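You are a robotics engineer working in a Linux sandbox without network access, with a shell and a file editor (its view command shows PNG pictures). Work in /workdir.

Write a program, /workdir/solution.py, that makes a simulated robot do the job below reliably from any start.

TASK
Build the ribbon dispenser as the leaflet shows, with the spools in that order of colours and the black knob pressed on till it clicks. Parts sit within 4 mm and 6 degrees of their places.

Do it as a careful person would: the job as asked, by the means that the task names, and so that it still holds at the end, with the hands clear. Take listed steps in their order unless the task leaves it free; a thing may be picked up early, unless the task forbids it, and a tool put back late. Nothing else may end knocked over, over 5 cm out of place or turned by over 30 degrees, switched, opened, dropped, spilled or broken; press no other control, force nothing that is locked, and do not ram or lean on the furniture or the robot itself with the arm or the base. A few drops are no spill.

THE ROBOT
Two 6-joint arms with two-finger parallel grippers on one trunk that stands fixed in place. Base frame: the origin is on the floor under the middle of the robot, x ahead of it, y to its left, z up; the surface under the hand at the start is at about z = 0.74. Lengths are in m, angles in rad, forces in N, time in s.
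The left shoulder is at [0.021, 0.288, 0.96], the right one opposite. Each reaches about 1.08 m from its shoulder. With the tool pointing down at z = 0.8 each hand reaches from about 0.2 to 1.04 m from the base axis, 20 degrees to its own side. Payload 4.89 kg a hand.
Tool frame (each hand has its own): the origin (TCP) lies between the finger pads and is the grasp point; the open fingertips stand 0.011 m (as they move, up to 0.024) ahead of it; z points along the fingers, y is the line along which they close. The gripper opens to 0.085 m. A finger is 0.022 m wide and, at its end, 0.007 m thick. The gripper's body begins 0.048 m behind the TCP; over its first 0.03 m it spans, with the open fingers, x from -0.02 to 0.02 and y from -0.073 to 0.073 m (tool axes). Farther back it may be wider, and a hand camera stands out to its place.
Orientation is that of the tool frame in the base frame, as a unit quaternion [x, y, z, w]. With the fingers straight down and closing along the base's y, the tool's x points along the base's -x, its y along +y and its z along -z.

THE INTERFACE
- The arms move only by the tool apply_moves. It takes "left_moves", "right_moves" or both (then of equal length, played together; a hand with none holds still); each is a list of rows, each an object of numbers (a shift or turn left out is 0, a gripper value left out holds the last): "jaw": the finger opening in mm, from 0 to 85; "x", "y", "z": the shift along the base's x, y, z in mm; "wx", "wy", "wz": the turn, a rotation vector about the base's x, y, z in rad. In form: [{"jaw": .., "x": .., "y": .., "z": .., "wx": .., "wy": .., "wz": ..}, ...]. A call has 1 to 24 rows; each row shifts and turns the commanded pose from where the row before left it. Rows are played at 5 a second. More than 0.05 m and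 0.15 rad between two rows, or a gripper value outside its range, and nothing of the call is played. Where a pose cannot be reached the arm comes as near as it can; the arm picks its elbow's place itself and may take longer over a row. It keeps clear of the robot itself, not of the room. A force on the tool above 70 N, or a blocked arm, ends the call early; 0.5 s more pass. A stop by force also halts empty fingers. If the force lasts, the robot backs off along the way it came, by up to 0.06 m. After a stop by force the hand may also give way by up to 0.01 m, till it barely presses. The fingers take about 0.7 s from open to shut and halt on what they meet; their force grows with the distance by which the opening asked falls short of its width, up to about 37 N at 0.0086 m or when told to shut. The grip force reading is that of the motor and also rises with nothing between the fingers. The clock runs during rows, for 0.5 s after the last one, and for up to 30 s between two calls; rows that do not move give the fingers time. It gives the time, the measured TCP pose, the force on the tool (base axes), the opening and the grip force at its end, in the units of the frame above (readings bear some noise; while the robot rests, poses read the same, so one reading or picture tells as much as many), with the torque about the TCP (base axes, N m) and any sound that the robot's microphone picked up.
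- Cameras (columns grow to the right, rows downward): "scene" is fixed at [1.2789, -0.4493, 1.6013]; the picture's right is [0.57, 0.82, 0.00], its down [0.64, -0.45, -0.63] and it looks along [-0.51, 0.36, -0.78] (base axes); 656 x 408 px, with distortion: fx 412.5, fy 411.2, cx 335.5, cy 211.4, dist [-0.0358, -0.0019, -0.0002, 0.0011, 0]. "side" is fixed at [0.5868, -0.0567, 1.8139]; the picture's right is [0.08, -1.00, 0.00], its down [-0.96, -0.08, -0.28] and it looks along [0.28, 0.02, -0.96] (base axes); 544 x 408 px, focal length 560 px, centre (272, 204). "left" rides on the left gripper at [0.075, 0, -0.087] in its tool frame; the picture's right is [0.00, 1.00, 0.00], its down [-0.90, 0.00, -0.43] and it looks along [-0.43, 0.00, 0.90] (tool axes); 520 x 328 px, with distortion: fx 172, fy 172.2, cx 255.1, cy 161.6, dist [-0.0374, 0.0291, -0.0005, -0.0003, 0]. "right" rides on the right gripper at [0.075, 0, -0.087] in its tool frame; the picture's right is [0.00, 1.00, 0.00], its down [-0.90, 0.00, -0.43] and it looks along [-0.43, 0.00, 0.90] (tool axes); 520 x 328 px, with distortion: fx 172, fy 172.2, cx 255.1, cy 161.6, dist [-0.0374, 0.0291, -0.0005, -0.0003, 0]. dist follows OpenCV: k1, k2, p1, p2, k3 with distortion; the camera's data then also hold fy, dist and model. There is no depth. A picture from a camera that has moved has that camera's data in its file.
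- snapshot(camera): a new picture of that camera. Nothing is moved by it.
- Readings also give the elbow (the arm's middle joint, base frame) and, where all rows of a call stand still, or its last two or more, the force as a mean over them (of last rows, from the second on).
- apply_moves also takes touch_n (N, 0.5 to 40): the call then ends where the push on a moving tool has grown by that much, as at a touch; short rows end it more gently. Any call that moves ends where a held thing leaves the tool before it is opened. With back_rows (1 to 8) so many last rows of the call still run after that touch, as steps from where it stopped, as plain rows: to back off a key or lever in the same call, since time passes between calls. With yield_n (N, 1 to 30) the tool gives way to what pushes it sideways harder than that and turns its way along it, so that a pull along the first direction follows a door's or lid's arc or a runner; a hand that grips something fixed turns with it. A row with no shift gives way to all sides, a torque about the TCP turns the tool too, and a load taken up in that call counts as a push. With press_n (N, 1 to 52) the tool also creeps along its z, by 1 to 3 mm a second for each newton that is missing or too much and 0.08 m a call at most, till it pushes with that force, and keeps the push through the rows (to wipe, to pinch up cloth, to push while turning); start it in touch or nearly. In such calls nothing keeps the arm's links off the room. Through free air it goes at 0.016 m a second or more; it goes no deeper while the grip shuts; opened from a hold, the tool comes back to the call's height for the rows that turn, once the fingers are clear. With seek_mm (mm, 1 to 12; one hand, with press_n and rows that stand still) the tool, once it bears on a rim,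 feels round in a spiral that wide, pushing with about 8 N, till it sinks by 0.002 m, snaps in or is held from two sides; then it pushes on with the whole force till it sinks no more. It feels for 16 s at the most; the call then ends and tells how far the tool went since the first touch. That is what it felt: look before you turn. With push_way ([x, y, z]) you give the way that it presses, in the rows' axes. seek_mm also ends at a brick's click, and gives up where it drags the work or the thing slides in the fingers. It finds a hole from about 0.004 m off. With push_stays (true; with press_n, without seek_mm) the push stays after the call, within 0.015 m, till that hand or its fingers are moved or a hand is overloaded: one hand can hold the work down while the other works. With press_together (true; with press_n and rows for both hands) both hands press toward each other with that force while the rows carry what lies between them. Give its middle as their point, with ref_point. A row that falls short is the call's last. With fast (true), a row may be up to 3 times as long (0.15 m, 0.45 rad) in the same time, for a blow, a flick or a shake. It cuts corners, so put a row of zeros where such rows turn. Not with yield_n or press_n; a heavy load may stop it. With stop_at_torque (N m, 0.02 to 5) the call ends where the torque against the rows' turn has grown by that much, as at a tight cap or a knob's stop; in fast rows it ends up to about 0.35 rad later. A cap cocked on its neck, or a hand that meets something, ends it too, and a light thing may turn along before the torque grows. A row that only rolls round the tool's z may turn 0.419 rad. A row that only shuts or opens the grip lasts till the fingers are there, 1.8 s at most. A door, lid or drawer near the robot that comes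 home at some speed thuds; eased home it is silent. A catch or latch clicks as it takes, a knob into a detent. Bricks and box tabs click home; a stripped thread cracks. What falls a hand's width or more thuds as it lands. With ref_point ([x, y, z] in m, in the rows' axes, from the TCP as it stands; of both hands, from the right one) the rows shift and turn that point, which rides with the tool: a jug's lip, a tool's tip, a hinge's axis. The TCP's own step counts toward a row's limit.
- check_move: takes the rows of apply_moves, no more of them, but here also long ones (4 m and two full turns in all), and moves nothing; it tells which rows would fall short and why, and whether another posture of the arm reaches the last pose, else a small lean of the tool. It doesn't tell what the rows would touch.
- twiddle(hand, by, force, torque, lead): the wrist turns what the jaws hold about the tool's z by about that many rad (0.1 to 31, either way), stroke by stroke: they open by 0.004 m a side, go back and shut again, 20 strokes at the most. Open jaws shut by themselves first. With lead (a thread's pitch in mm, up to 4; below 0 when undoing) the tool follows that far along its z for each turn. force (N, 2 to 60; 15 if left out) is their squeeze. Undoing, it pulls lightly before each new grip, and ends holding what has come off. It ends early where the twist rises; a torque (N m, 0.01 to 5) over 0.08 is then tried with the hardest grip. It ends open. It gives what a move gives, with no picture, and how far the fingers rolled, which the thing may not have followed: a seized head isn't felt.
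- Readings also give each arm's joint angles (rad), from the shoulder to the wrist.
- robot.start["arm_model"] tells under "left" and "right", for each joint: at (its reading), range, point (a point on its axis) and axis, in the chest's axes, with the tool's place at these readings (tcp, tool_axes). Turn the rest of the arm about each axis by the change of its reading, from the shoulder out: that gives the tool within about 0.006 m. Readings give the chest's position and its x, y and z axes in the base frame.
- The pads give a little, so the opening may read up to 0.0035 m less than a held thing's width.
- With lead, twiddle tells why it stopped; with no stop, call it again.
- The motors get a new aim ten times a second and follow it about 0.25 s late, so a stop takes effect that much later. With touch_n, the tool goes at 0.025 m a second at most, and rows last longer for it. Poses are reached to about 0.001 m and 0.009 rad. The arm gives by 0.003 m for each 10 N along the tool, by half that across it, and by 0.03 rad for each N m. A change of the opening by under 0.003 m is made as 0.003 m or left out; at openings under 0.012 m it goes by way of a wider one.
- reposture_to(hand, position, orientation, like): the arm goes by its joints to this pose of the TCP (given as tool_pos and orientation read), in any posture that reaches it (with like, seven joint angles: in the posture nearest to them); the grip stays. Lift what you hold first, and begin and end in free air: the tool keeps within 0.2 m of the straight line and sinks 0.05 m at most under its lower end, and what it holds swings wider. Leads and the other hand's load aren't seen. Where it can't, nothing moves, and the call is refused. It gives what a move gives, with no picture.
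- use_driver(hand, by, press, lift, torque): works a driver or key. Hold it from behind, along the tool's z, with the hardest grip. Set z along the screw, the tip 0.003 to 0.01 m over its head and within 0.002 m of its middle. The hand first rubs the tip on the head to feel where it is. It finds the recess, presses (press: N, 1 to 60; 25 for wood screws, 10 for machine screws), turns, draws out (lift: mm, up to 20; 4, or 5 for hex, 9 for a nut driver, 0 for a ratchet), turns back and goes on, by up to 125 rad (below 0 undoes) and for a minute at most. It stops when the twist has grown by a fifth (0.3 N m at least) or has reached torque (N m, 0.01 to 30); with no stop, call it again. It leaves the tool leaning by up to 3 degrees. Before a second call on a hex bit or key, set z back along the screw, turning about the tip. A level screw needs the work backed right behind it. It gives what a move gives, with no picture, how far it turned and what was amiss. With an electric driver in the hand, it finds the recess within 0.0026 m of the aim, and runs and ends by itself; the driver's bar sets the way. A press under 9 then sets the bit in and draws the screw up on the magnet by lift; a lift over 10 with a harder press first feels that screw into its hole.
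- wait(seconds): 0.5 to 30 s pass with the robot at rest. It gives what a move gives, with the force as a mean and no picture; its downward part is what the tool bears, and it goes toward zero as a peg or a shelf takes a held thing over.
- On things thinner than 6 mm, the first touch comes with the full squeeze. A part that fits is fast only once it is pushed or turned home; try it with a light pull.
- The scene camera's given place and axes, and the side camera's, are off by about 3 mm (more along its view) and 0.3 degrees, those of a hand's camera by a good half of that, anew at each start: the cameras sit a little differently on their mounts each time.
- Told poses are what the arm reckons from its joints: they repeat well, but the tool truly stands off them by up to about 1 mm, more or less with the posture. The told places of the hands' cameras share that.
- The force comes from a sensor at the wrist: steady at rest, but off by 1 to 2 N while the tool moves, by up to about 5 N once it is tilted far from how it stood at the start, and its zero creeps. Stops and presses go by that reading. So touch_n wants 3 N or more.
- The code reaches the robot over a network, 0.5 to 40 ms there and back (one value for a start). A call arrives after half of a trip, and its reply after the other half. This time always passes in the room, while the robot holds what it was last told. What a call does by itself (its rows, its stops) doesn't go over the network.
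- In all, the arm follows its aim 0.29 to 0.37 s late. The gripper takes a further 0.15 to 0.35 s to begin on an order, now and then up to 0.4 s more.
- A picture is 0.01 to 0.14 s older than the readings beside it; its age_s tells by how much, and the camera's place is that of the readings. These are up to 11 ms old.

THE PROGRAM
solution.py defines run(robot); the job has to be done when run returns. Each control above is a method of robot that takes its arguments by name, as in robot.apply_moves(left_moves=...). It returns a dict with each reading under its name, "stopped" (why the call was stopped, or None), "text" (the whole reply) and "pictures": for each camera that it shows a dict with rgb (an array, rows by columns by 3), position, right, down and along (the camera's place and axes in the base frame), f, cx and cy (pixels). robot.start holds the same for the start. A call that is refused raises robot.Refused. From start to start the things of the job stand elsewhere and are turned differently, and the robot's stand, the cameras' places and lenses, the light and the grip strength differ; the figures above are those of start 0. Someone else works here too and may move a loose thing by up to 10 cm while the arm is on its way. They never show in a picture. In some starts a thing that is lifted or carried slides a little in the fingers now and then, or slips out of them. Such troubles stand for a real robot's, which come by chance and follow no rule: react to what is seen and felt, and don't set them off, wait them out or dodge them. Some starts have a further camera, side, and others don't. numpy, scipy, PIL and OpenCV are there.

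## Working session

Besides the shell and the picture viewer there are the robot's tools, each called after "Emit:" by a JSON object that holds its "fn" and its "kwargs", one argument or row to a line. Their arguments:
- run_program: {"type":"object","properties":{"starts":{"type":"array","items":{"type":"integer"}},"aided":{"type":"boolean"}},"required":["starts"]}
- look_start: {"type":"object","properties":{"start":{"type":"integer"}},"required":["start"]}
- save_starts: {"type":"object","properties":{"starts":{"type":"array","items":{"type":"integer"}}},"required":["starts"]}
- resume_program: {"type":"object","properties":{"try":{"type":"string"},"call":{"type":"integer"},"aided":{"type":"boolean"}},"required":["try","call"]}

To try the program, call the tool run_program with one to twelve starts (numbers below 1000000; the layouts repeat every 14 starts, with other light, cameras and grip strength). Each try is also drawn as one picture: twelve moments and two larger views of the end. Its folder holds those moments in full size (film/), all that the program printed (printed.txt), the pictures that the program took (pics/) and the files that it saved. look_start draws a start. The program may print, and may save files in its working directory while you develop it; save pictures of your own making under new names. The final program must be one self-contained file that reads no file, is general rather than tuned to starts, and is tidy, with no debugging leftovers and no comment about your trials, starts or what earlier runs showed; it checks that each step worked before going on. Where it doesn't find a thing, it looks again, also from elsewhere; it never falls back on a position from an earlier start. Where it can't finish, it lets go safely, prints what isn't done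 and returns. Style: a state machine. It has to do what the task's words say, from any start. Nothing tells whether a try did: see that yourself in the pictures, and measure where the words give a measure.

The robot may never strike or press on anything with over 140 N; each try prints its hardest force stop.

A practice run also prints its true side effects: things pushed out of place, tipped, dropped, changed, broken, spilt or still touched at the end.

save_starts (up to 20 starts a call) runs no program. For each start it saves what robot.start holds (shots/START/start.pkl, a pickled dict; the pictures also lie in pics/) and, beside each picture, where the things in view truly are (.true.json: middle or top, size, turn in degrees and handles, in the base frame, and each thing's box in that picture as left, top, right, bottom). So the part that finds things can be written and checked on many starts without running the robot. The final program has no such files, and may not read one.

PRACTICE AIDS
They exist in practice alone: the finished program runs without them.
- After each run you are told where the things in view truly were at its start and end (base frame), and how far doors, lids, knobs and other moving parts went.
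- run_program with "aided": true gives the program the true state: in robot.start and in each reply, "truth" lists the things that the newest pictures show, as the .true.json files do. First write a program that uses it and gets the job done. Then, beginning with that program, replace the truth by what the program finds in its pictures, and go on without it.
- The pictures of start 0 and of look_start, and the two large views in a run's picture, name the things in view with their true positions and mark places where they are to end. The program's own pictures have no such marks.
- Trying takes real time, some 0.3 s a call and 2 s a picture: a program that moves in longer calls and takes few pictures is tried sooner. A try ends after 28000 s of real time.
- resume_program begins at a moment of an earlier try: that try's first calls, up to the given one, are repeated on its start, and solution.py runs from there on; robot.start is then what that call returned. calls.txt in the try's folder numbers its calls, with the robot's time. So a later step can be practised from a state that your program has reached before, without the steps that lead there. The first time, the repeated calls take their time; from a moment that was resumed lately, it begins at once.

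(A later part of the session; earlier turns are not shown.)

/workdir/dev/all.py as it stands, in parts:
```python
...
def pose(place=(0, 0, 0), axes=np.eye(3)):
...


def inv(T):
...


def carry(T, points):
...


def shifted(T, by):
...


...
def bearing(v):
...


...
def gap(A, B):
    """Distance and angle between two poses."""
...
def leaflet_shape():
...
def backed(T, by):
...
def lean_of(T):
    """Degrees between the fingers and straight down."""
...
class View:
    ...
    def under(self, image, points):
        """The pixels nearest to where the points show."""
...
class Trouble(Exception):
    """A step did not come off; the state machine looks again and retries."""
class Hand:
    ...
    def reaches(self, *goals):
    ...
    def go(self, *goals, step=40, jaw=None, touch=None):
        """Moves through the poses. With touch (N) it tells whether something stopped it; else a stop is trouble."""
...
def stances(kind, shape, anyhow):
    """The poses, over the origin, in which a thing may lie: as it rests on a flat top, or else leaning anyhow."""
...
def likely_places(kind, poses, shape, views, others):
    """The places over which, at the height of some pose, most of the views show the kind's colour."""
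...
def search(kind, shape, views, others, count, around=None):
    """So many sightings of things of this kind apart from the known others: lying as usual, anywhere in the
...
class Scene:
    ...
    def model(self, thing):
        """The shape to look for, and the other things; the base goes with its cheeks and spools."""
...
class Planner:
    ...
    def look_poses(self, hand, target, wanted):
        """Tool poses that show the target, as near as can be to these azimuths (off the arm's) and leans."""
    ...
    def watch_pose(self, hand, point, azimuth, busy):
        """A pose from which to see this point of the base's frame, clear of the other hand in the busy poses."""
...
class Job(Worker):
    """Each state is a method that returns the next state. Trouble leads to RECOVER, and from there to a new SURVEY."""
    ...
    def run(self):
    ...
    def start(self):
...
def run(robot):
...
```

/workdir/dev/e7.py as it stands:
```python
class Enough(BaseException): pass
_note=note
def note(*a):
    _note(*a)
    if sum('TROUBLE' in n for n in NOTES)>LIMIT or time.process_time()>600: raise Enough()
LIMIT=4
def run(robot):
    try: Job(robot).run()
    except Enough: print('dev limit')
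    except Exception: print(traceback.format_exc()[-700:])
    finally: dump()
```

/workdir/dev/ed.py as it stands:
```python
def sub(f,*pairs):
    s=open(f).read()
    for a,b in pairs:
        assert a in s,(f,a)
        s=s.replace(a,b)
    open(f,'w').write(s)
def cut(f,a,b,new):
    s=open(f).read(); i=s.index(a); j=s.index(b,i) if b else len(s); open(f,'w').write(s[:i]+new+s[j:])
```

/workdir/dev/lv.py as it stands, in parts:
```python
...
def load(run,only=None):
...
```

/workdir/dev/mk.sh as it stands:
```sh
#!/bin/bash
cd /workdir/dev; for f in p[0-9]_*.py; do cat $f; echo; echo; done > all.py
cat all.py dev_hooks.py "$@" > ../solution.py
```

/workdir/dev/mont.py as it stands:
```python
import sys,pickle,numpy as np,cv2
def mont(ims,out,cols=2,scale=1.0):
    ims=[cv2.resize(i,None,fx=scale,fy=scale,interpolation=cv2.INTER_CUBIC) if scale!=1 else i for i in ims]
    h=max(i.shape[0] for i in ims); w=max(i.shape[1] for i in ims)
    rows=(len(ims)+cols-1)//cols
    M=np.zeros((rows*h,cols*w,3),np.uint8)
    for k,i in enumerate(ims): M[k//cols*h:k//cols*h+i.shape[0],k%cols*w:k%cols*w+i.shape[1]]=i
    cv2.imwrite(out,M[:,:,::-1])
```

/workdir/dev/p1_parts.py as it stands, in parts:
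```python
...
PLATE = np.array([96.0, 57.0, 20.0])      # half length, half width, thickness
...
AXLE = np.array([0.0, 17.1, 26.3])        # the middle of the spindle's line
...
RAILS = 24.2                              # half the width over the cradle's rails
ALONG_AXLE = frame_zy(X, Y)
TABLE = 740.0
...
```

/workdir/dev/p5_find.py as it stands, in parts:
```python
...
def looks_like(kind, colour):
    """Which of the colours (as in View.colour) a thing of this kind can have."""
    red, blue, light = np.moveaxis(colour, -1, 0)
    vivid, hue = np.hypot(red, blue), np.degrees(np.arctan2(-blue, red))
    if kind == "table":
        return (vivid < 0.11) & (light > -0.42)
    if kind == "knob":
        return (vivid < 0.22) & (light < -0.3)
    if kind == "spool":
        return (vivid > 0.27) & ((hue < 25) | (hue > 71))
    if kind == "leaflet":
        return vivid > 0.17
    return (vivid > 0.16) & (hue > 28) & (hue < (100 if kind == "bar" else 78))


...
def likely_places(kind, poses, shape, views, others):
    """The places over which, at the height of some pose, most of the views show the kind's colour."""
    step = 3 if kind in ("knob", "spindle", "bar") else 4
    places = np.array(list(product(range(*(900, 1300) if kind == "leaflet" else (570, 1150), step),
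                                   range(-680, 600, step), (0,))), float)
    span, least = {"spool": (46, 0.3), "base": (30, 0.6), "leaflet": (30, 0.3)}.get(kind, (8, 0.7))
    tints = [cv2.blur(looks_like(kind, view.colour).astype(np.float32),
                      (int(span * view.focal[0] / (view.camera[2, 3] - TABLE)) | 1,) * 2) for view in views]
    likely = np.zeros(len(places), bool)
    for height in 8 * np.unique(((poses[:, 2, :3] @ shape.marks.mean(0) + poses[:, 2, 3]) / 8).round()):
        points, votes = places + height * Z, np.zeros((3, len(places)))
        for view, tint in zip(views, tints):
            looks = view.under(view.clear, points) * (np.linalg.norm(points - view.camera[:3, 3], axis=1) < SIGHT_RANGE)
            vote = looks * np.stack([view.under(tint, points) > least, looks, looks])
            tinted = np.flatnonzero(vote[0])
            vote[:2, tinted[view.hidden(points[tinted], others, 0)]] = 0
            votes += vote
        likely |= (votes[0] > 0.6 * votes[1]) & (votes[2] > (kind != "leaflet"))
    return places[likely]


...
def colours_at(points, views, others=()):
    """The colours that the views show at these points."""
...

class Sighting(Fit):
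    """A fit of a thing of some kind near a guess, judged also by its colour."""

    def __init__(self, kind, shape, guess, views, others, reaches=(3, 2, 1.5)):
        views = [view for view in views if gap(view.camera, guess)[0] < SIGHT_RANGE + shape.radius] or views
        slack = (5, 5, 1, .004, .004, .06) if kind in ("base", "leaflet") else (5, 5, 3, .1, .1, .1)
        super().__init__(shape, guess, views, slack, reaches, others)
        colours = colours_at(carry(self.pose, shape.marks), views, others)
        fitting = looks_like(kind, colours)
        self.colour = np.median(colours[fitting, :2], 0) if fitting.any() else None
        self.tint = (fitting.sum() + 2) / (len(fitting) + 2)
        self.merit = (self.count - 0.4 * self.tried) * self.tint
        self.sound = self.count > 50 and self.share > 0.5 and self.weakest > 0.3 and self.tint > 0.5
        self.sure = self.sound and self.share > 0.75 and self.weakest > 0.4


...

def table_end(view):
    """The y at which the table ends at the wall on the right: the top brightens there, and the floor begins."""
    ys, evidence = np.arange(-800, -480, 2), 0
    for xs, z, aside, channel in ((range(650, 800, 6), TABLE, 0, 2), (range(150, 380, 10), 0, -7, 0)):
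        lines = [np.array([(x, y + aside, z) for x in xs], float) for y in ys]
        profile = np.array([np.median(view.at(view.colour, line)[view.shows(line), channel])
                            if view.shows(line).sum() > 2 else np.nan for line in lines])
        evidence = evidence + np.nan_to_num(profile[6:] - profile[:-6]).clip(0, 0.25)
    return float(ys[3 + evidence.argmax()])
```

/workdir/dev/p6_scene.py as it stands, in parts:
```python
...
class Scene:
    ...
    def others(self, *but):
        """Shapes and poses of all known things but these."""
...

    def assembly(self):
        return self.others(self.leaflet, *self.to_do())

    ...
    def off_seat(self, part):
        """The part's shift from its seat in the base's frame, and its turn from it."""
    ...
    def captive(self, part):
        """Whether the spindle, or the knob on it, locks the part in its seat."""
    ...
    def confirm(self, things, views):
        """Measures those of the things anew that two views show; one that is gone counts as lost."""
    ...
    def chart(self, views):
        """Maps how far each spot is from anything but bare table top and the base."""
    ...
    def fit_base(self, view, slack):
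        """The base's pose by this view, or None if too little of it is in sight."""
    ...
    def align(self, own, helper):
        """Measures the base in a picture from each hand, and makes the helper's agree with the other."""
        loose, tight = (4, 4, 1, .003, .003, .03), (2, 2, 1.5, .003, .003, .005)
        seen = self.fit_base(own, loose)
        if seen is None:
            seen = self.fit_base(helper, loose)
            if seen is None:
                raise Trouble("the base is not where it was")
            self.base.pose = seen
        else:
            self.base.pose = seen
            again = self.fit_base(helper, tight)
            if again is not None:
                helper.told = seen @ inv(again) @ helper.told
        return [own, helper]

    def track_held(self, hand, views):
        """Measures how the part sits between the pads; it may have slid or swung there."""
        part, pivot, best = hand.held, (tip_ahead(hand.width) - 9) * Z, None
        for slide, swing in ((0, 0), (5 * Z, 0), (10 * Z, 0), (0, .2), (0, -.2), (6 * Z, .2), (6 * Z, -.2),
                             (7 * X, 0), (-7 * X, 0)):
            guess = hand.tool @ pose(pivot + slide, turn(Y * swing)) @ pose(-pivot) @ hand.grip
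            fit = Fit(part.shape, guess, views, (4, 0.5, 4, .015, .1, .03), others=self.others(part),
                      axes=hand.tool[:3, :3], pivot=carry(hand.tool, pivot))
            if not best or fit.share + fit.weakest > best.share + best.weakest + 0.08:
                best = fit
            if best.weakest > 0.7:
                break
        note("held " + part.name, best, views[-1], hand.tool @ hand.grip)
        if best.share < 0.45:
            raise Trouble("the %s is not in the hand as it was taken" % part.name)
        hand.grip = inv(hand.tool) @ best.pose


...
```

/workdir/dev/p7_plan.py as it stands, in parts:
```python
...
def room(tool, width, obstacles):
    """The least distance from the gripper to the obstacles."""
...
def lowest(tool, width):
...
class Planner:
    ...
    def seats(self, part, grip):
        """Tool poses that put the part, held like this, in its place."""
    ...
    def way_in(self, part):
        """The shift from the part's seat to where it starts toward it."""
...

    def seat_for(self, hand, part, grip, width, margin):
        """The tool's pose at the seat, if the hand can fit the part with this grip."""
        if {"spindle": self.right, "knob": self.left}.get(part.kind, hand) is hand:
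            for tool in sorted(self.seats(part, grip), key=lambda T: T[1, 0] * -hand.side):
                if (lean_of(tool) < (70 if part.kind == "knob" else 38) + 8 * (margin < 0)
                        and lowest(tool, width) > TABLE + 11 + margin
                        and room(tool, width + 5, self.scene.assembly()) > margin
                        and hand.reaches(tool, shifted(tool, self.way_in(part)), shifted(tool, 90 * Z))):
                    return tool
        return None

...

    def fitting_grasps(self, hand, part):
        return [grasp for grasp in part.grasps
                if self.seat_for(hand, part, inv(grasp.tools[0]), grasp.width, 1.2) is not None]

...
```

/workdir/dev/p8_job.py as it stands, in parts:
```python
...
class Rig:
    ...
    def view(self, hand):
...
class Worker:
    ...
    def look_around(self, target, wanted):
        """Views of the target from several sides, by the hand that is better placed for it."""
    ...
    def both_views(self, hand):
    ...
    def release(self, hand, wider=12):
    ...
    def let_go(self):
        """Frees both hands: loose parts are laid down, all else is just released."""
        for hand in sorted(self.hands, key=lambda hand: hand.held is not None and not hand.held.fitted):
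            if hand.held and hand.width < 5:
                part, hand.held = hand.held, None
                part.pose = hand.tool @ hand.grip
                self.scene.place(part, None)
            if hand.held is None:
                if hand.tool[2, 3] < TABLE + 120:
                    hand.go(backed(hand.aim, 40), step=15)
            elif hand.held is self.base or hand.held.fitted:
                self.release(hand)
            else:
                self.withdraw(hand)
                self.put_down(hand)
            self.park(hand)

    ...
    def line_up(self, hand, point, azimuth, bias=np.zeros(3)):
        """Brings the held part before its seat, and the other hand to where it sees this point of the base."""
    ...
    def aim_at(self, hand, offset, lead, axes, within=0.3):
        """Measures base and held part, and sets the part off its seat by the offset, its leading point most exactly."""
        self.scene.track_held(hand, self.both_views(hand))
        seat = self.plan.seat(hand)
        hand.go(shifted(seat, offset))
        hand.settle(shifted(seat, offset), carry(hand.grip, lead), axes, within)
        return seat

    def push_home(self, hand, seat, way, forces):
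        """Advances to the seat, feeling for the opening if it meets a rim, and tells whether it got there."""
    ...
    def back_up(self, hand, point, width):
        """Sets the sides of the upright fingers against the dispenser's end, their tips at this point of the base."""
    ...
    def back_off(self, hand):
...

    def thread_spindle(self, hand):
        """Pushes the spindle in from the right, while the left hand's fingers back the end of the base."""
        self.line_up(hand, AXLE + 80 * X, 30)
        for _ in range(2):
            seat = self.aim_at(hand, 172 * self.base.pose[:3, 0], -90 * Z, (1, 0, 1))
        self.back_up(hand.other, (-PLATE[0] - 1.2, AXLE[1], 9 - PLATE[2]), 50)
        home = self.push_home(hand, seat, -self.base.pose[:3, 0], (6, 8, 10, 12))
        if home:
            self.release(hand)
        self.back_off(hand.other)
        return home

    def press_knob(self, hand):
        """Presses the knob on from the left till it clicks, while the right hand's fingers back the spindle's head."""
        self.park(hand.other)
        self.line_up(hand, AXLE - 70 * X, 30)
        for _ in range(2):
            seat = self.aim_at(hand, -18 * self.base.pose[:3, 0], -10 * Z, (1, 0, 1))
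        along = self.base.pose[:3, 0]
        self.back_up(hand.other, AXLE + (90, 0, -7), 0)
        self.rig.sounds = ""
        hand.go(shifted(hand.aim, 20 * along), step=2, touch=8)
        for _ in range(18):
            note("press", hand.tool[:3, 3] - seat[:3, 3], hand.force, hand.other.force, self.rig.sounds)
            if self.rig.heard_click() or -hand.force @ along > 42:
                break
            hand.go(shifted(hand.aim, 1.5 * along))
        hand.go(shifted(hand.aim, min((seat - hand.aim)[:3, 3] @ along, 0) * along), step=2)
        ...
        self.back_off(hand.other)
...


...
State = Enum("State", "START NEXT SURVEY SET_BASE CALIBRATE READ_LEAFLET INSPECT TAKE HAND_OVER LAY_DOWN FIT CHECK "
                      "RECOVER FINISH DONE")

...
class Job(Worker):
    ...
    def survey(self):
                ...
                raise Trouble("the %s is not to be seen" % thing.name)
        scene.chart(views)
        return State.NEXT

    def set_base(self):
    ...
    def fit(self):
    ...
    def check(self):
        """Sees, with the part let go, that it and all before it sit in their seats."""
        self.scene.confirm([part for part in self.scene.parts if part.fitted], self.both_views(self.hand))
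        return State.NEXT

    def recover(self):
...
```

View /workdir/v/a.png

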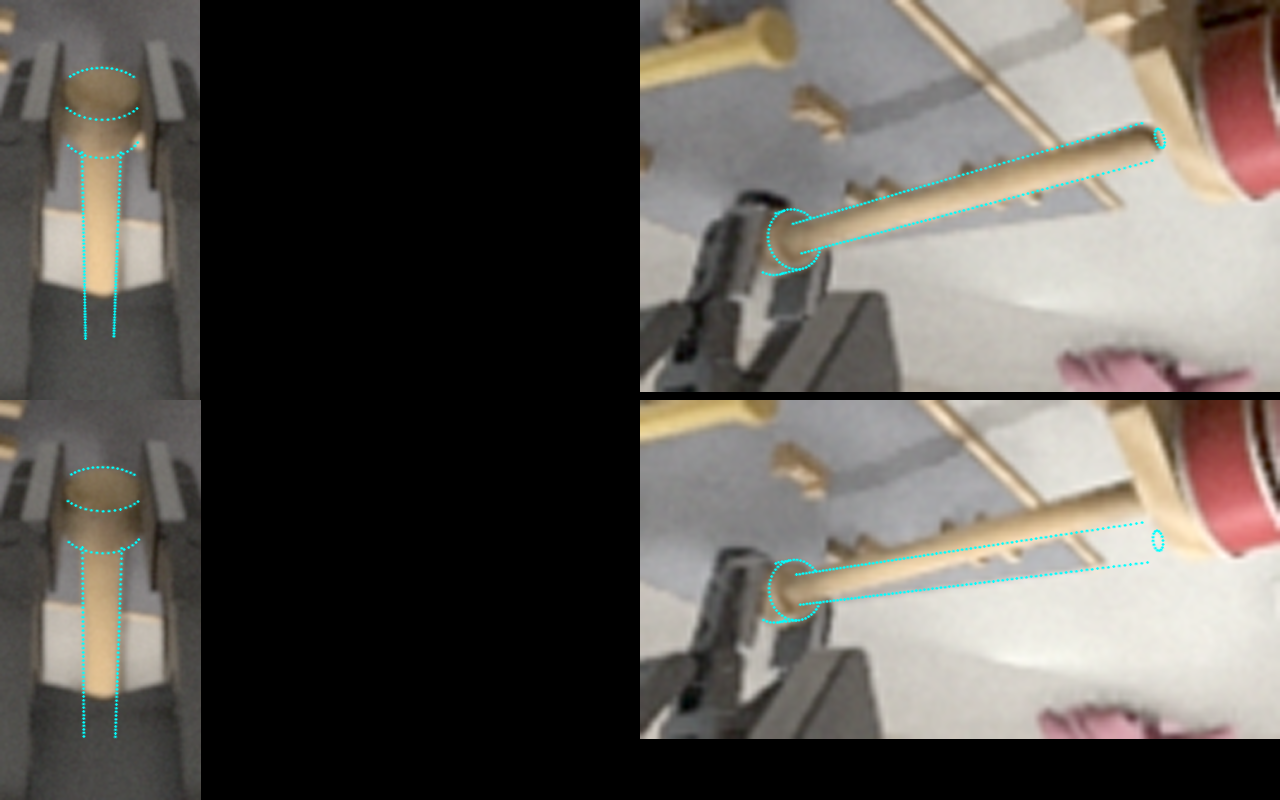

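```bash
cd /workdir/dev && ./py - <<'E'
from ed import *
cut('p7_plan.py','    def seat_for(','    def fitting_grasps','''    def seat_for(self, hand, part, grip, width, margin, like=None):
        """The tool's pose at the seat, if the hand can fit the part with this grip, and turned like a given pose."""
        if {"spindle": self.right, "knob": self.left}.get(part.kind, hand) is hand:
            for tool in sorted(self.seats(part, grip), key=lambda T: T[1, 0] * -hand.side):
                if (lean_of(tool) < (70 if part.kind == "knob" else 38) + 8 * (margin < 0)
                        and (like is None or gap(tool, like)[1] < 0.4)
                        and lowest(tool, width) > TABLE + 11 + margin
                        and room(tool, width + 5, self.scene.assembly()) > margin
                        and hand.reaches(tool, shifted(tool, self.way_in(part)), shifted(tool, 90 * Z))):
                    return tool
        return None

    def seat(self, hand, like=None):
        for margin in (1, 0, -1):
            tool = self.seat_for(hand, hand.held, hand.grip, hand.width, margin, like)
            if tool is not None:
                return tool
        raise Trouble("the %s sits badly in the hand" % hand.held.name)

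''')
sub('p7_plan.py',('''                        and room(tool, width + 5, self.scene.assembly()) > margin
''','''                        and room(shifted(tool, short), width + 5, self.scene.assembly()) > margin
'''),('''        if {"spindle": self.right, "knob": self.left}''','''        short = LAST_PUSH * (part.kind == "spindle") * self.base.pose[:3, 0]
        if {"spindle": self.right, "knob": self.left}'''))
sub('p1_parts.py',('ALONG_AXLE =','LAST_PUSH = 57.0                          # how much of its way the spindle goes let go, guided by the bores\nALONG_AXLE ='))
cut('p6_scene.py','        loose, tight = (4, 4, 1','    def track_held','''        seen = self.fit_base(own, (4, 4, 1, .003, .003, .03))
        if seen is None:
            seen = self.fit_base(helper, (4, 4, 0.05, .001, .001, .03))
            if seen is None:
                raise Trouble("the base is not where it was")
            if np.less(gap(seen, self.base.pose), (2, 0.01)).all():
                seen = self.base.pose
        self.base.pose = seen
        again = self.fit_base(helper, (2, 2, 1.5, .003, .003, .005))
        if again is not None:
            helper.told = seen @ inv(again) @ helper.told
        return [own, helper]

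''')
sub('p6_scene.py',('''            if not best or fit.share + fit.weakest > best.share + best.weakest + 0.08:
                best = fit
''','''            fit.tint = tint(part.kind, colours_at(carry(fit.pose, part.shape.marks), views, self.others(part)))
            fit.merit = fit.share + fit.weakest + fit.tint
            if not best or fit.merit > best.merit + 0.08:
                best = fit
'''))
sub('p5_find.py',('''class Sighting(Fit):''','''def tint(kind, colours):
    """About what share of the colours suit the kind."""
    return (looks_like(kind, colours).sum() + 2) / (len(colours) + 2)


class Sighting(Fit):'''),('self.tint = (fitting.sum() + 2) / (len(fitting) + 2)','self.tint = tint(kind, colours)'),
('''    tints = [cv2.blur(''','''    masks = [cv2.blur('''),('for view, tint in zip(views, tints):','for view, mask in zip(views, masks):'),('view.under(tint, points) > least','view.under(mask, points) > least'))
cut('p8_job.py','    def thread_spindle','    def press_knob','''    def thread_spindle(self, hand):
        """Slides the spindle in from the right, lets it settle in the bores and pushes it home by its end.
        The left hand's fingers back the base."""
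        self.line_up(hand, AXLE + 125 * X, 10)
        for _ in range(2):
            seat = self.aim_at(hand, 172 * self.base.pose[:3, 0] + 0.4 * Z, -90 * Z, (1, 0, 1))
        spindle, along = hand.held, self.base.pose[:3, 0]
        self.back_up(hand.other, (-PLATE[0] - 1.2, AXLE[1], 9 - PLATE[2]), 50)
        threaded = self.push_home(hand, shifted(seat, LAST_PUSH * along), -along, (6, 8, 8))
        if threaded:
            self.release(hand)
            out = self.scene.off_seat(spindle)[0][0]
            self.back_up(hand, AXLE + (90 + out, 0, -7), 0)
            home = shifted(hand.aim, -out * along)
            self.push_home(hand, home, -along, (6, 8, 8))
            spindle.pose = self.base.pose @ shifted(spindle.seat, max((hand.tool - home)[:3, 3] @ along, 0) * X)
            self.back_off(hand)
        self.back_off(hand.other)
        if threaded and self.scene.off_seat(spindle)[0][0] > 3:
            raise Trouble("the spindle sticks part way in")
        return threaded

''')
sub('p8_job.py',('''        seat = self.plan.seat(hand)
        hand.go(shifted(seat, offset))''','''        seat = self.plan.seat(hand, like=hand.aim)
        hand.go(shifted(seat, offset))'''))
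E
./mk.sh e7.py; cat sim_plan.py; cat > t2.py <<'E'
# re-run track_held on logged spindle views
from lv import *
import glob,os
def note(*a): pass
class H: pass
for r in sorted(glob.glob('/workdir/runs/01[02]_start*')):
    L=pickle.load(open(r+'/log.pkl','rb')); r=os.path.basename(r)
    ks=[k for k,l in enumerate(L) for n,T,c in l.get('fits',[]) if n=='held spindle']
    if not ks: continue
    CKs=pickle.load(open('/workdir/runs/%s/ckpt.pkl'%r,'rb')) if r[:3]=='012' else None
    if not CKs: continue
    c=[c for c in CKs if c['state']=='FIT' and c['part']==9][0]
    V=load(r,ks[:2]+[k-1 for k in ks[:2]])
    h=H(); o=H(); o.held=None; s=Scene([o,h])
    for t,d in zip(s.things,c['things']): t.__dict__.update(d)
    h.held=s.spindle; h.grip=c['hands'][1]['grip']; h.width=23.3
    for k in ks[:2]:
        h.tool=V[k-1].tool; b0=s.base.pose.copy()
        s.track_held(h,s.align(V[k-1],V[k])); T=h.tool@h.grip
        tr={t['name']:t for v in V[k-1:k+1] for t in v.log['truth']}; t=tr['spindle']; b=tr.get('dispenser base')
        old=[T for n,T,c in L[k]['fits'] if n=='held spindle'][0]
        print(r,'rel err',T[:3,3]-s.base.pose[:3,3]-(np.array(t['centre'])-np.array(b['centre']))*1e3+[0,0,5],'pitch %.1f old %.1f'%(np.degrees(T[2,2]),np.degrees(old[2,2])),'true tilt',t.get('tilt'),t['foot_top_z'],'base',s.base.pose[:3,3]-b0[:3,3])
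E
./py t2.py
```

```text
import pickle,sys,time,json,glob
src=open('/workdir/dev/all.py').read()+open('/workdir/dev/dev_hooks.py').read(); exec(src)
class Fake:
    class Refused(Exception): pass
def job_for(k):
    r=Fake(); r.start=pickle.load(open('/workdir/shots/%d/start.pkl'%k,'rb'))
    truth={}
    for f in glob.glob('/workdir/shots/%d/**/*.true.json'%k,recursive=True):
        d=json.load(open(f)); d=d if isinstance(d,list) else d['things']
        for t in d: truth[(t['name'],tuple(t['centre']))]=t
    job=Job(r); from_truth(job,truth.values()); return job,list(truth.values())
if __name__=='__main__':
  for k in map(int,sys.argv[1:]):
    job,truth=job_for(k)
    job.base.pose=pose((765,-30,760),turn(Z*rad(-90)))
    for part in job.parts:
        if part.pose is None: continue
        t=time.time(); routes,fitting=job.routes(part)
        for rep in range(2):
          try:
            r,h,g,tool=job.choose(part,routes); T=part.pose@tool
            print(k,part.name,[len(f) for f in fitting.values()],h.name,'route',r,'w',g.width,'cost',g.cost,'lean %.0f'%lean_of(T),'cam',T[:3,0].round(1),'floor %.1f'%(lowest(T,g.width)-740),'%.1fs'%(time.time()-t))
            if r!='lay down': break
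            part.pose=[T for T in (job.rest_pose(h,part,tool,g.width,o) for o in(False,True)) if T is not None][0]
          except Trouble as e: print(k,part.name,e); break
        part.fitted=TrueTraceback (most recent call last):
  File "/workdir/dev/t2.py", line 19, in <module>
    s.track_held(h,s.align(V[k-1],V[k])); T=h.tool@h.grip
                   ~~~~~~~^^^^^^^^^^^^^
  File "<string>", line 1105, in align
  File "<string>", line 1100, in fit_base
NameError: name 'note' is not defined. Did you mean: 'None'?
```

```bash
cd /workdir/dev && cat >> lv.py <<'E'
VERBOSE=[0]
def note(*a):
    if VERBOSE[0]: print(*[('s%.2f w%.2f t%.1f n%d %s'%(x.share,x.weakest,getattr(x,'tint',-1),x.count,x.pose[:3,3]) if isinstance(x,Fit) else '' if isinstance(x,(View,np.ndarray)) else x) for x in a])
class Fake:
    class Refused(Exception): pass
def job_at(run,state=None,part=None,nth=0,call=None):
    """a job with the state of a checkpoint (kinematics of start 0's pickle)"""
    import glob
    n=int(run.split('start')[1])%14; r=Fake(); r.start=pickle.load(open('/workdir/shots/%d/start.pkl'%n,'rb')); job=Job(r); s=job.scene
    c=[c for c in pickle.load(open('/workdir/runs/%s/ckpt.pkl'%run,'rb')) if state in(None,c['state']) and part in(None,c['part']) and call in(None,c['call'])][nth]
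    s.free=None if c['free'] is None else c['free'].astype(np.float32); s.clicked=c['clicked']; job.part=s.things[c['part']]
    for t,d in zip(s.things,c['things']): t.__dict__.update(d)
    for h,d in zip(job.hands,c['hands']): h.__dict__.update(d); h.held=None if d['held'] is None else s.things[d['held']]
    return job
E
ls ../shots; ./py t2.py
```

```text
0
1
10
11
12
13
2
3
4
5
6
7
8
9
012_start14 rel err [ 0.5 -2.8  1.1] pitch 1.9 old 1.9 true tilt 92 [0.769, 0.803] base [0. 0. 0.]
012_start14 rel err [ 0.8 -1.   1.4] pitch 0.2 old 0.0 true tilt 90 [0.768, 0.798] base [0. 0. 0.]
012_start15 rel err [ 0.4 -1.8  0.7] pitch 2.9 old 2.9 true tilt 92 [0.768, 0.803] base [0. 0. 0.]
012_start15 rel err [-0.7 -0.   1.2] pitch 0.9 old 0.7 true tilt 90 [0.772, 0.8] base [0. 0. 0.]
012_start18 rel err [-0.1 -2.   0.3] pitch 0.7 old 0.8 true tilt 90 [0.772, 0.802] base [0. 0. 0.]
012_start18 rel err [ 0.8 -1.7  0.5] pitch -0.0 old -5.6 true tilt 90 [0.771, 0.8] base [0. 0. 0.]
012_start21 rel err [ 0.7 -1.3 -0.1] pitch 1.9 old 2.2 true tilt 92 [0.769, 0.802] base [-1.5  0.3 -0. ]
012_start21 rel err [ 0.6 -0.9  0.8] pitch 0.1 old 0.3 true tilt 90 [0.77, 0.799] base [0. 0. 0.]
012_start23 rel err [0.7 1.7 0.6] pitch 2.1 old 1.8 true tilt 92 [0.77, 0.803] base [0. 0. 0.]
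012_start23 rel err [0.7 1.7 0.4] pitch 0.2 old -0.0 true tilt 90 [0.771, 0.8] base [0. 0. 0.]
012_start24 rel err [0.1 1.3 0.4] pitch 1.9 old 2.0 true tilt 92 [0.77, 0.804] base [0. 0. 0.]
012_start24 rel err [-0.5  1.4  1.2] pitch 0.2 old 0.0 true tilt 90 [0.77, 0.798] base [0. 0. 0.]
```

```bash
cd /workdir/dev && cat > t3.py <<'E'
from lv import *
import time
r='012_start19'; job=job_at(r,'SURVEY',nth=-2); s=job.scene
L=pickle.load(open('/workdir/runs/%s/log.pkl'%r,'rb')); n=len(L); V=[v for v in load(r,range(116,123)) if v]
s.hands=[]; s.base.pose=None
for name,(shape,others) in (('joined',s.model(s.base)),('plain',(s.base.shape,[]))):
    t=time.time(); poses=stances('base',shape,False); pl=likely_places('base',poses,shape,V,others); print(name,len(pl),pl.mean(0) if len(pl) else '',len(others))
    for x in search('base',shape,V,others,6): print('  s%.2f w%.2f t%.1f'%(x.share,x.weakest,x.tint),x.pose[:3,3],'%.0f'%np.degrees(bearing(x.pose[:3,0])))
    print(time.time()-t)
mont([v.rgb for v in V],'/workdir/v/a.png',3,0.8)
for r in ['012_start%d'%k for k in(14,15,16,18,19,20,21,22,23,24)]:
    V=[v for v in load(r,range(1,8)) if v]; sh=leaflet_shape()
    print(r,[ 's%.2f w%.2f t%.1f n%d %s'%(x.share,x.weakest,x.tint,x.count,x.pose[:2,3].round()) for x in sorted(search('leaflet',sh,V,[],10),key=lambda x:-x.merit)[:3]])
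E
./py t3.py
```

```text
joined 2087 [670.4 -13.1   0. ] 2
  s0.13 w0.02 t1.0 [ 589.8 -104.2  759.8] 90
  s0.08 w0.03 t1.0 [ 586.1 -157.3  759.8] 84
  s0.06 w0.02 t1.0 [593.7 131.6 760.7] 90
  s0.11 w0.04 t1.0 [593.9 -70.6 759.3] 90
  s0.09 w0.03 t1.0 [ 590.8 -198.8  760.1] 91
  s0.06 w0.04 t0.9 [597.6 166.4 760.4] 92
18.341828107833862
plain 2093 [671.6 -13.5   0. ] 0
  s0.19 w0.13 t1.0 [ 589.7 -172.3  760. ] 90
  s0.18 w0.03 t1.0 [ 589.8 -106.3  760.1] 90
  s0.14 w0.01 t1.0 [590.6 130.9 759.8] 90
  s0.15 w0.02 t1.0 [ 589.7 -135.5  759.9] 90
  s0.17 w0.09 t0.9 [ 589.7 -209.6  760.1] 90
  s0.04 w0.02 t1.0 [596.2 166.3 759.2] 90
3.2567145824432373
012_start14 ['s0.72 w0.51 t0.8 n1071 [1061.  -60.]', 's0.40 w0.32 t0.9 n472 [1126. -259.]', 's0.27 w0.19 t0.8 n394 [1086.  -49.]']
012_start15 ['s0.59 w0.35 t0.8 n931 [1025.  -40.]', 's0.12 w0.08 t0.9 n75 [1100.  555.]', 's0.15 w0.04 t1.0 n102 [1109.  530.]']
012_start16 ['s0.47 w0.36 t1.0 n823 [1012.    5.]', 's0.15 w0.04 t1.0 n101 [1109.  482.]', 's0.14 w0.09 t1.0 n100 [1086.  487.]']
012_start18 ['s0.59 w0.56 t1.0 n1097 [978.  60.]', 's0.22 w0.13 t1.0 n128 [1133.  500.]', 's0.18 w0.15 t1.0 n113 [1105.  483.]']
012_start19 ['s0.59 w0.34 t0.9 n959 [1022.   -9.]', 's0.17 w0.09 t0.9 n98 [1164.  575.]', 's0.16 w0.06 t1.0 n109 [1149.  547.]']
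012_start20 ['s0.68 w0.46 t0.9 n1101 [1040.   27.]', 's0.38 w0.24 t0.9 n619 [1027.   22.]', 's0.16 w0.06 t0.9 n121 [1148.  534.]']
012_start21 ['s0.59 w0.48 t0.9 n946 [1027.  -23.]', 's0.15 w0.14 t0.8 n102 [1130.  533.]', 's0.27 w0.24 t0.8 n375 [1086. -229.]']
012_start22 ['s0.74 w0.55 t1.0 n1293 [1006.   66.]', 's0.16 w0.09 t1.0 n104 [1105.  530.]', 's0.14 w0.06 t1.0 n79 [1096.  558.]']
012_start23 ['s0.53 w0.44 t1.0 n882 [1041.   34.]', 's0.36 w0.23 t1.0 n606 [1061.   38.]', 's0.14 w0.06 t1.0 n67 [877. 713.]']
012_start24 ['s0.58 w0.54 t1.0 n979 [1034.  -29.]', 's0.19 w0.04 t1.0 n95 [911. 651.]', 's0.13 w0.04 t1.0 n62 [888. 661.]']
```

View /workdir/v/a.png

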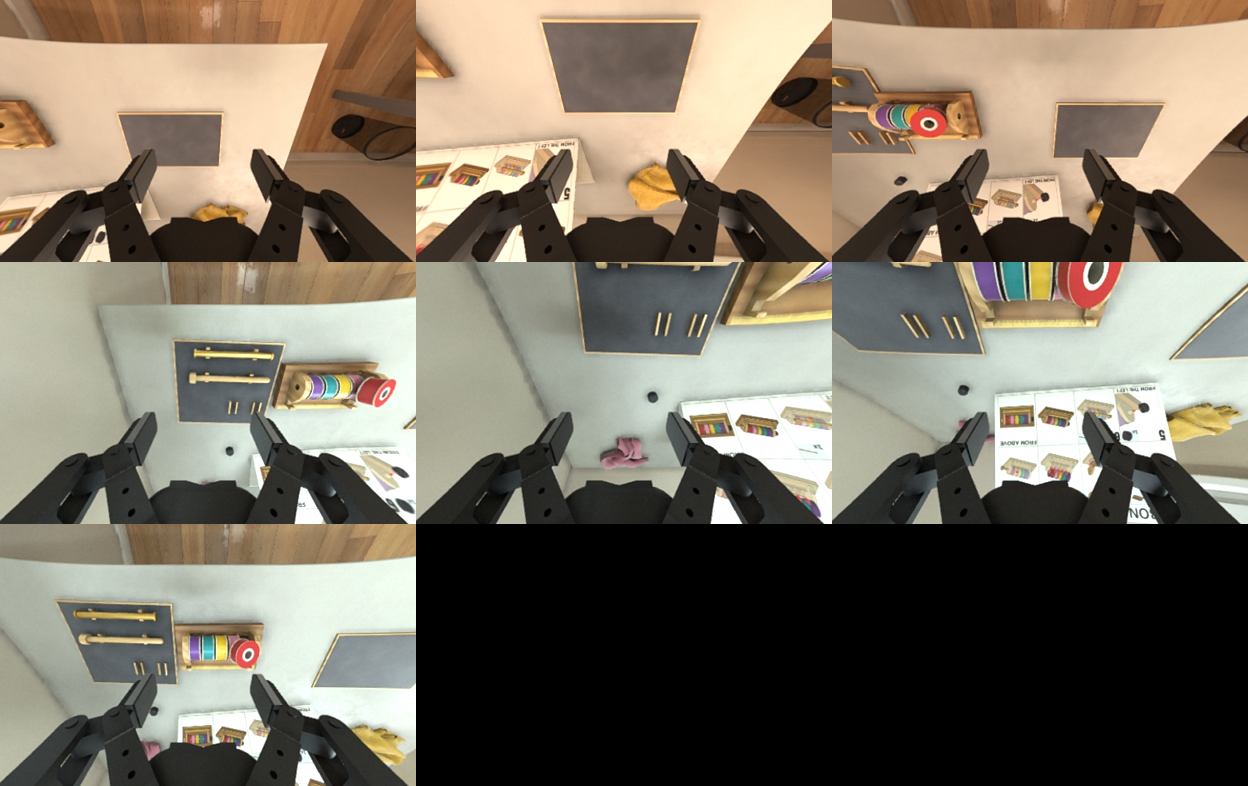

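```bash
cd /workdir/dev && ./py - <<'E'
from ed import *
sub('p5_find.py',('''    places = np.array(list(product(range(*(900, 1300) if kind == "leaflet" else (570, 1150), step),
                                   range(-680, 600, step), (0,))), float)
''','''    nearest, farthest = (900, 1300) if kind == "leaflet" else (table_front(views) + 50 * (kind == "base"), 1150)
    places = np.array(list(product(range(nearest, farthest, step), range(-680, 600, step), (0,))), float)
'''),
('''cv2.blur(looks_like(kind, view.colour).astype(np.float32),''','''cv2.blur(looks_like("vivid" if kind == "base" else kind, view.colour).astype(np.float32),'''),
('''    if kind == "leaflet":
        return vivid > 0.17''','''    if kind in ("leaflet", "vivid"):
        return vivid > 0.17'''),
('''        self.sound = self.count > 50 and self.share > 0.5 and self.weakest > 0.3 and self.tint > 0.5
''','''        share, weakest = (0.4, 0.22) if kind == "leaflet" else (0.5, 0.3)
        self.sound = self.count > 50 and self.share > share and self.weakest > weakest and self.tint > 0.5
'''),
('''def table_end(view):''','''def table_front(views):
    """The x up to which the views show the wooden floor instead of the table."""
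    def floor_at(x):
        colours = colours_at(np.array([(x, y, TABLE) for y in range(-500, 500, 10)]), views)
        return len(colours) > 20 and looks_like("floor", colours).mean() > 0.6
    return max(filter(floor_at, range(570, 660, 6)), default=570)


def table_end(view):'''))
sub('p8_job.py',('''        scene.chart(views)
        return State.NEXT
''','''        scene.chart(views)
        return State.AUDIT if scene.fitted() else State.NEXT
'''),
('''        self.scene.confirm([part for part in self.scene.parts if part.fitted], self.both_views(self.hand))
        return State.NEXT
''','''        seen = self.scene.confirm(self.scene.fitted(), self.both_views(self.hand))
        return State.NEXT if self.part in seen or self.scene.captive(self.part) else State.AUDIT

    def audit(self):
        """Looks all round the dispenser, and checks the base and what is fitted to it."""
        views = self.look_around(self.base.pose[:3, 3] + 20 * Z, ((-75, 10), (0, 30), (75, 10)))
        self.scene.confirm([self.base], views)
        if self.base.pose is None:
            raise Trouble("the base is not where it was")
        self.scene.confirm(self.scene.fitted(), views)
        return State.NEXT
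'''),('"RECOVER FINISH DONE"','"AUDIT RECOVER FINISH DONE"'),
('''            elif hand.held is self.base or hand.held.fitted:''','''            elif hand.held is self.base or hand.held.fitted:'''))
sub('p6_scene.py',('''    def assembly(self):''','''    def fitted(self):
        return [part for part in self.parts if part.fitted]

    def assembly(self):'''))
E
./mk.sh e7.py; sed -i 's/^for r in \[.*/for r in []:/' t3.py; ./py t3.py; cat > t4.py <<'E'
from lv import *
job=job_at('012_start14','FIT',9); s=job.scene; p=job.plan
for y in(-118,-100,-60,0,58):
  for x in(765,810):
    s.base.pose[:2,3]=x,y; s.others(); job.rig.reading=dict(job.rig.reading,right_grip_width=.0233)
    seat=p.seat(job.right); way=p.way_in(s.spindle)
    busy=[shifted(seat,k*way) for k in(0,.5,1)]+[backed(seat,45)]
    try: T=p.watch_pose(job.left,AXLE+125*X,10,busy); print(x,y,carry(inv(s.base.pose),carry(T,(75,0,-87))),'lean %.0f'%lean_of(T),len(p.look_poses(job.right,s.base.pose[:3,3]+20*Z,((-75,10),(0,30),(75,10)))))
    except Trouble as e: print(x,y,e)
E
./py t4.py
```

```text
joined 1435 [ 794.4 -117.1    0. ] 2
  s0.65 w0.54 t0.7 [ 800.9 -100.1  759.9] 91
  s0.35 w0.26 t0.6 [ 803.4 -127.7  758.8] 86
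  s0.27 w0.22 t0.7 [ 810.5 -151.5  759.9] 96
  s0.28 w0.16 t0.8 [ 780.6 -100.7  760.4] -88
  s0.26 w0.16 t0.7 [ 788.2 -151.9  759.5] -84
18.48427128791809
plain 1474 [ 802.8 -117.6    0. ] 0
  s0.59 w0.40 t0.7 [ 800.4 -100.1  760.5] 90
  s0.28 w0.17 t0.8 [ 781.9 -100.2  760. ] -91
  s0.22 w0.19 t0.7 [ 812.1 -129.3  759.7] 88
  s0.43 w0.21 t0.7 [ 801.6 -153.1  760.1] 91
2.467761754989624
765 -118 [  83.4 -217.7  130. ] lean 44 3
810 -118 [  83.4 -217.7  130. ] lean 44 3
765 -100 [  83.4 -217.7  130. ] lean 44 3
810 -100 [  83.4 -217.7  130. ] lean 44 3
765 -60 [  83.4 -217.7  130. ] lean 44 3
810 -60 [  83.4 -217.7  130. ] lean 44 3
765 0 [  83.4 -217.7  130. ] lean 44 3
810 0 [  83.4 -217.7  130. ] lean 44 3
765 58 [  83.4 -217.7  130. ] lean 44 3
810 58 [  83.4 -217.7  130. ] lean 44 3
```

```bash
cd /workdir/dev && ./mk.sh e7.py
```

```text
(no output)
```

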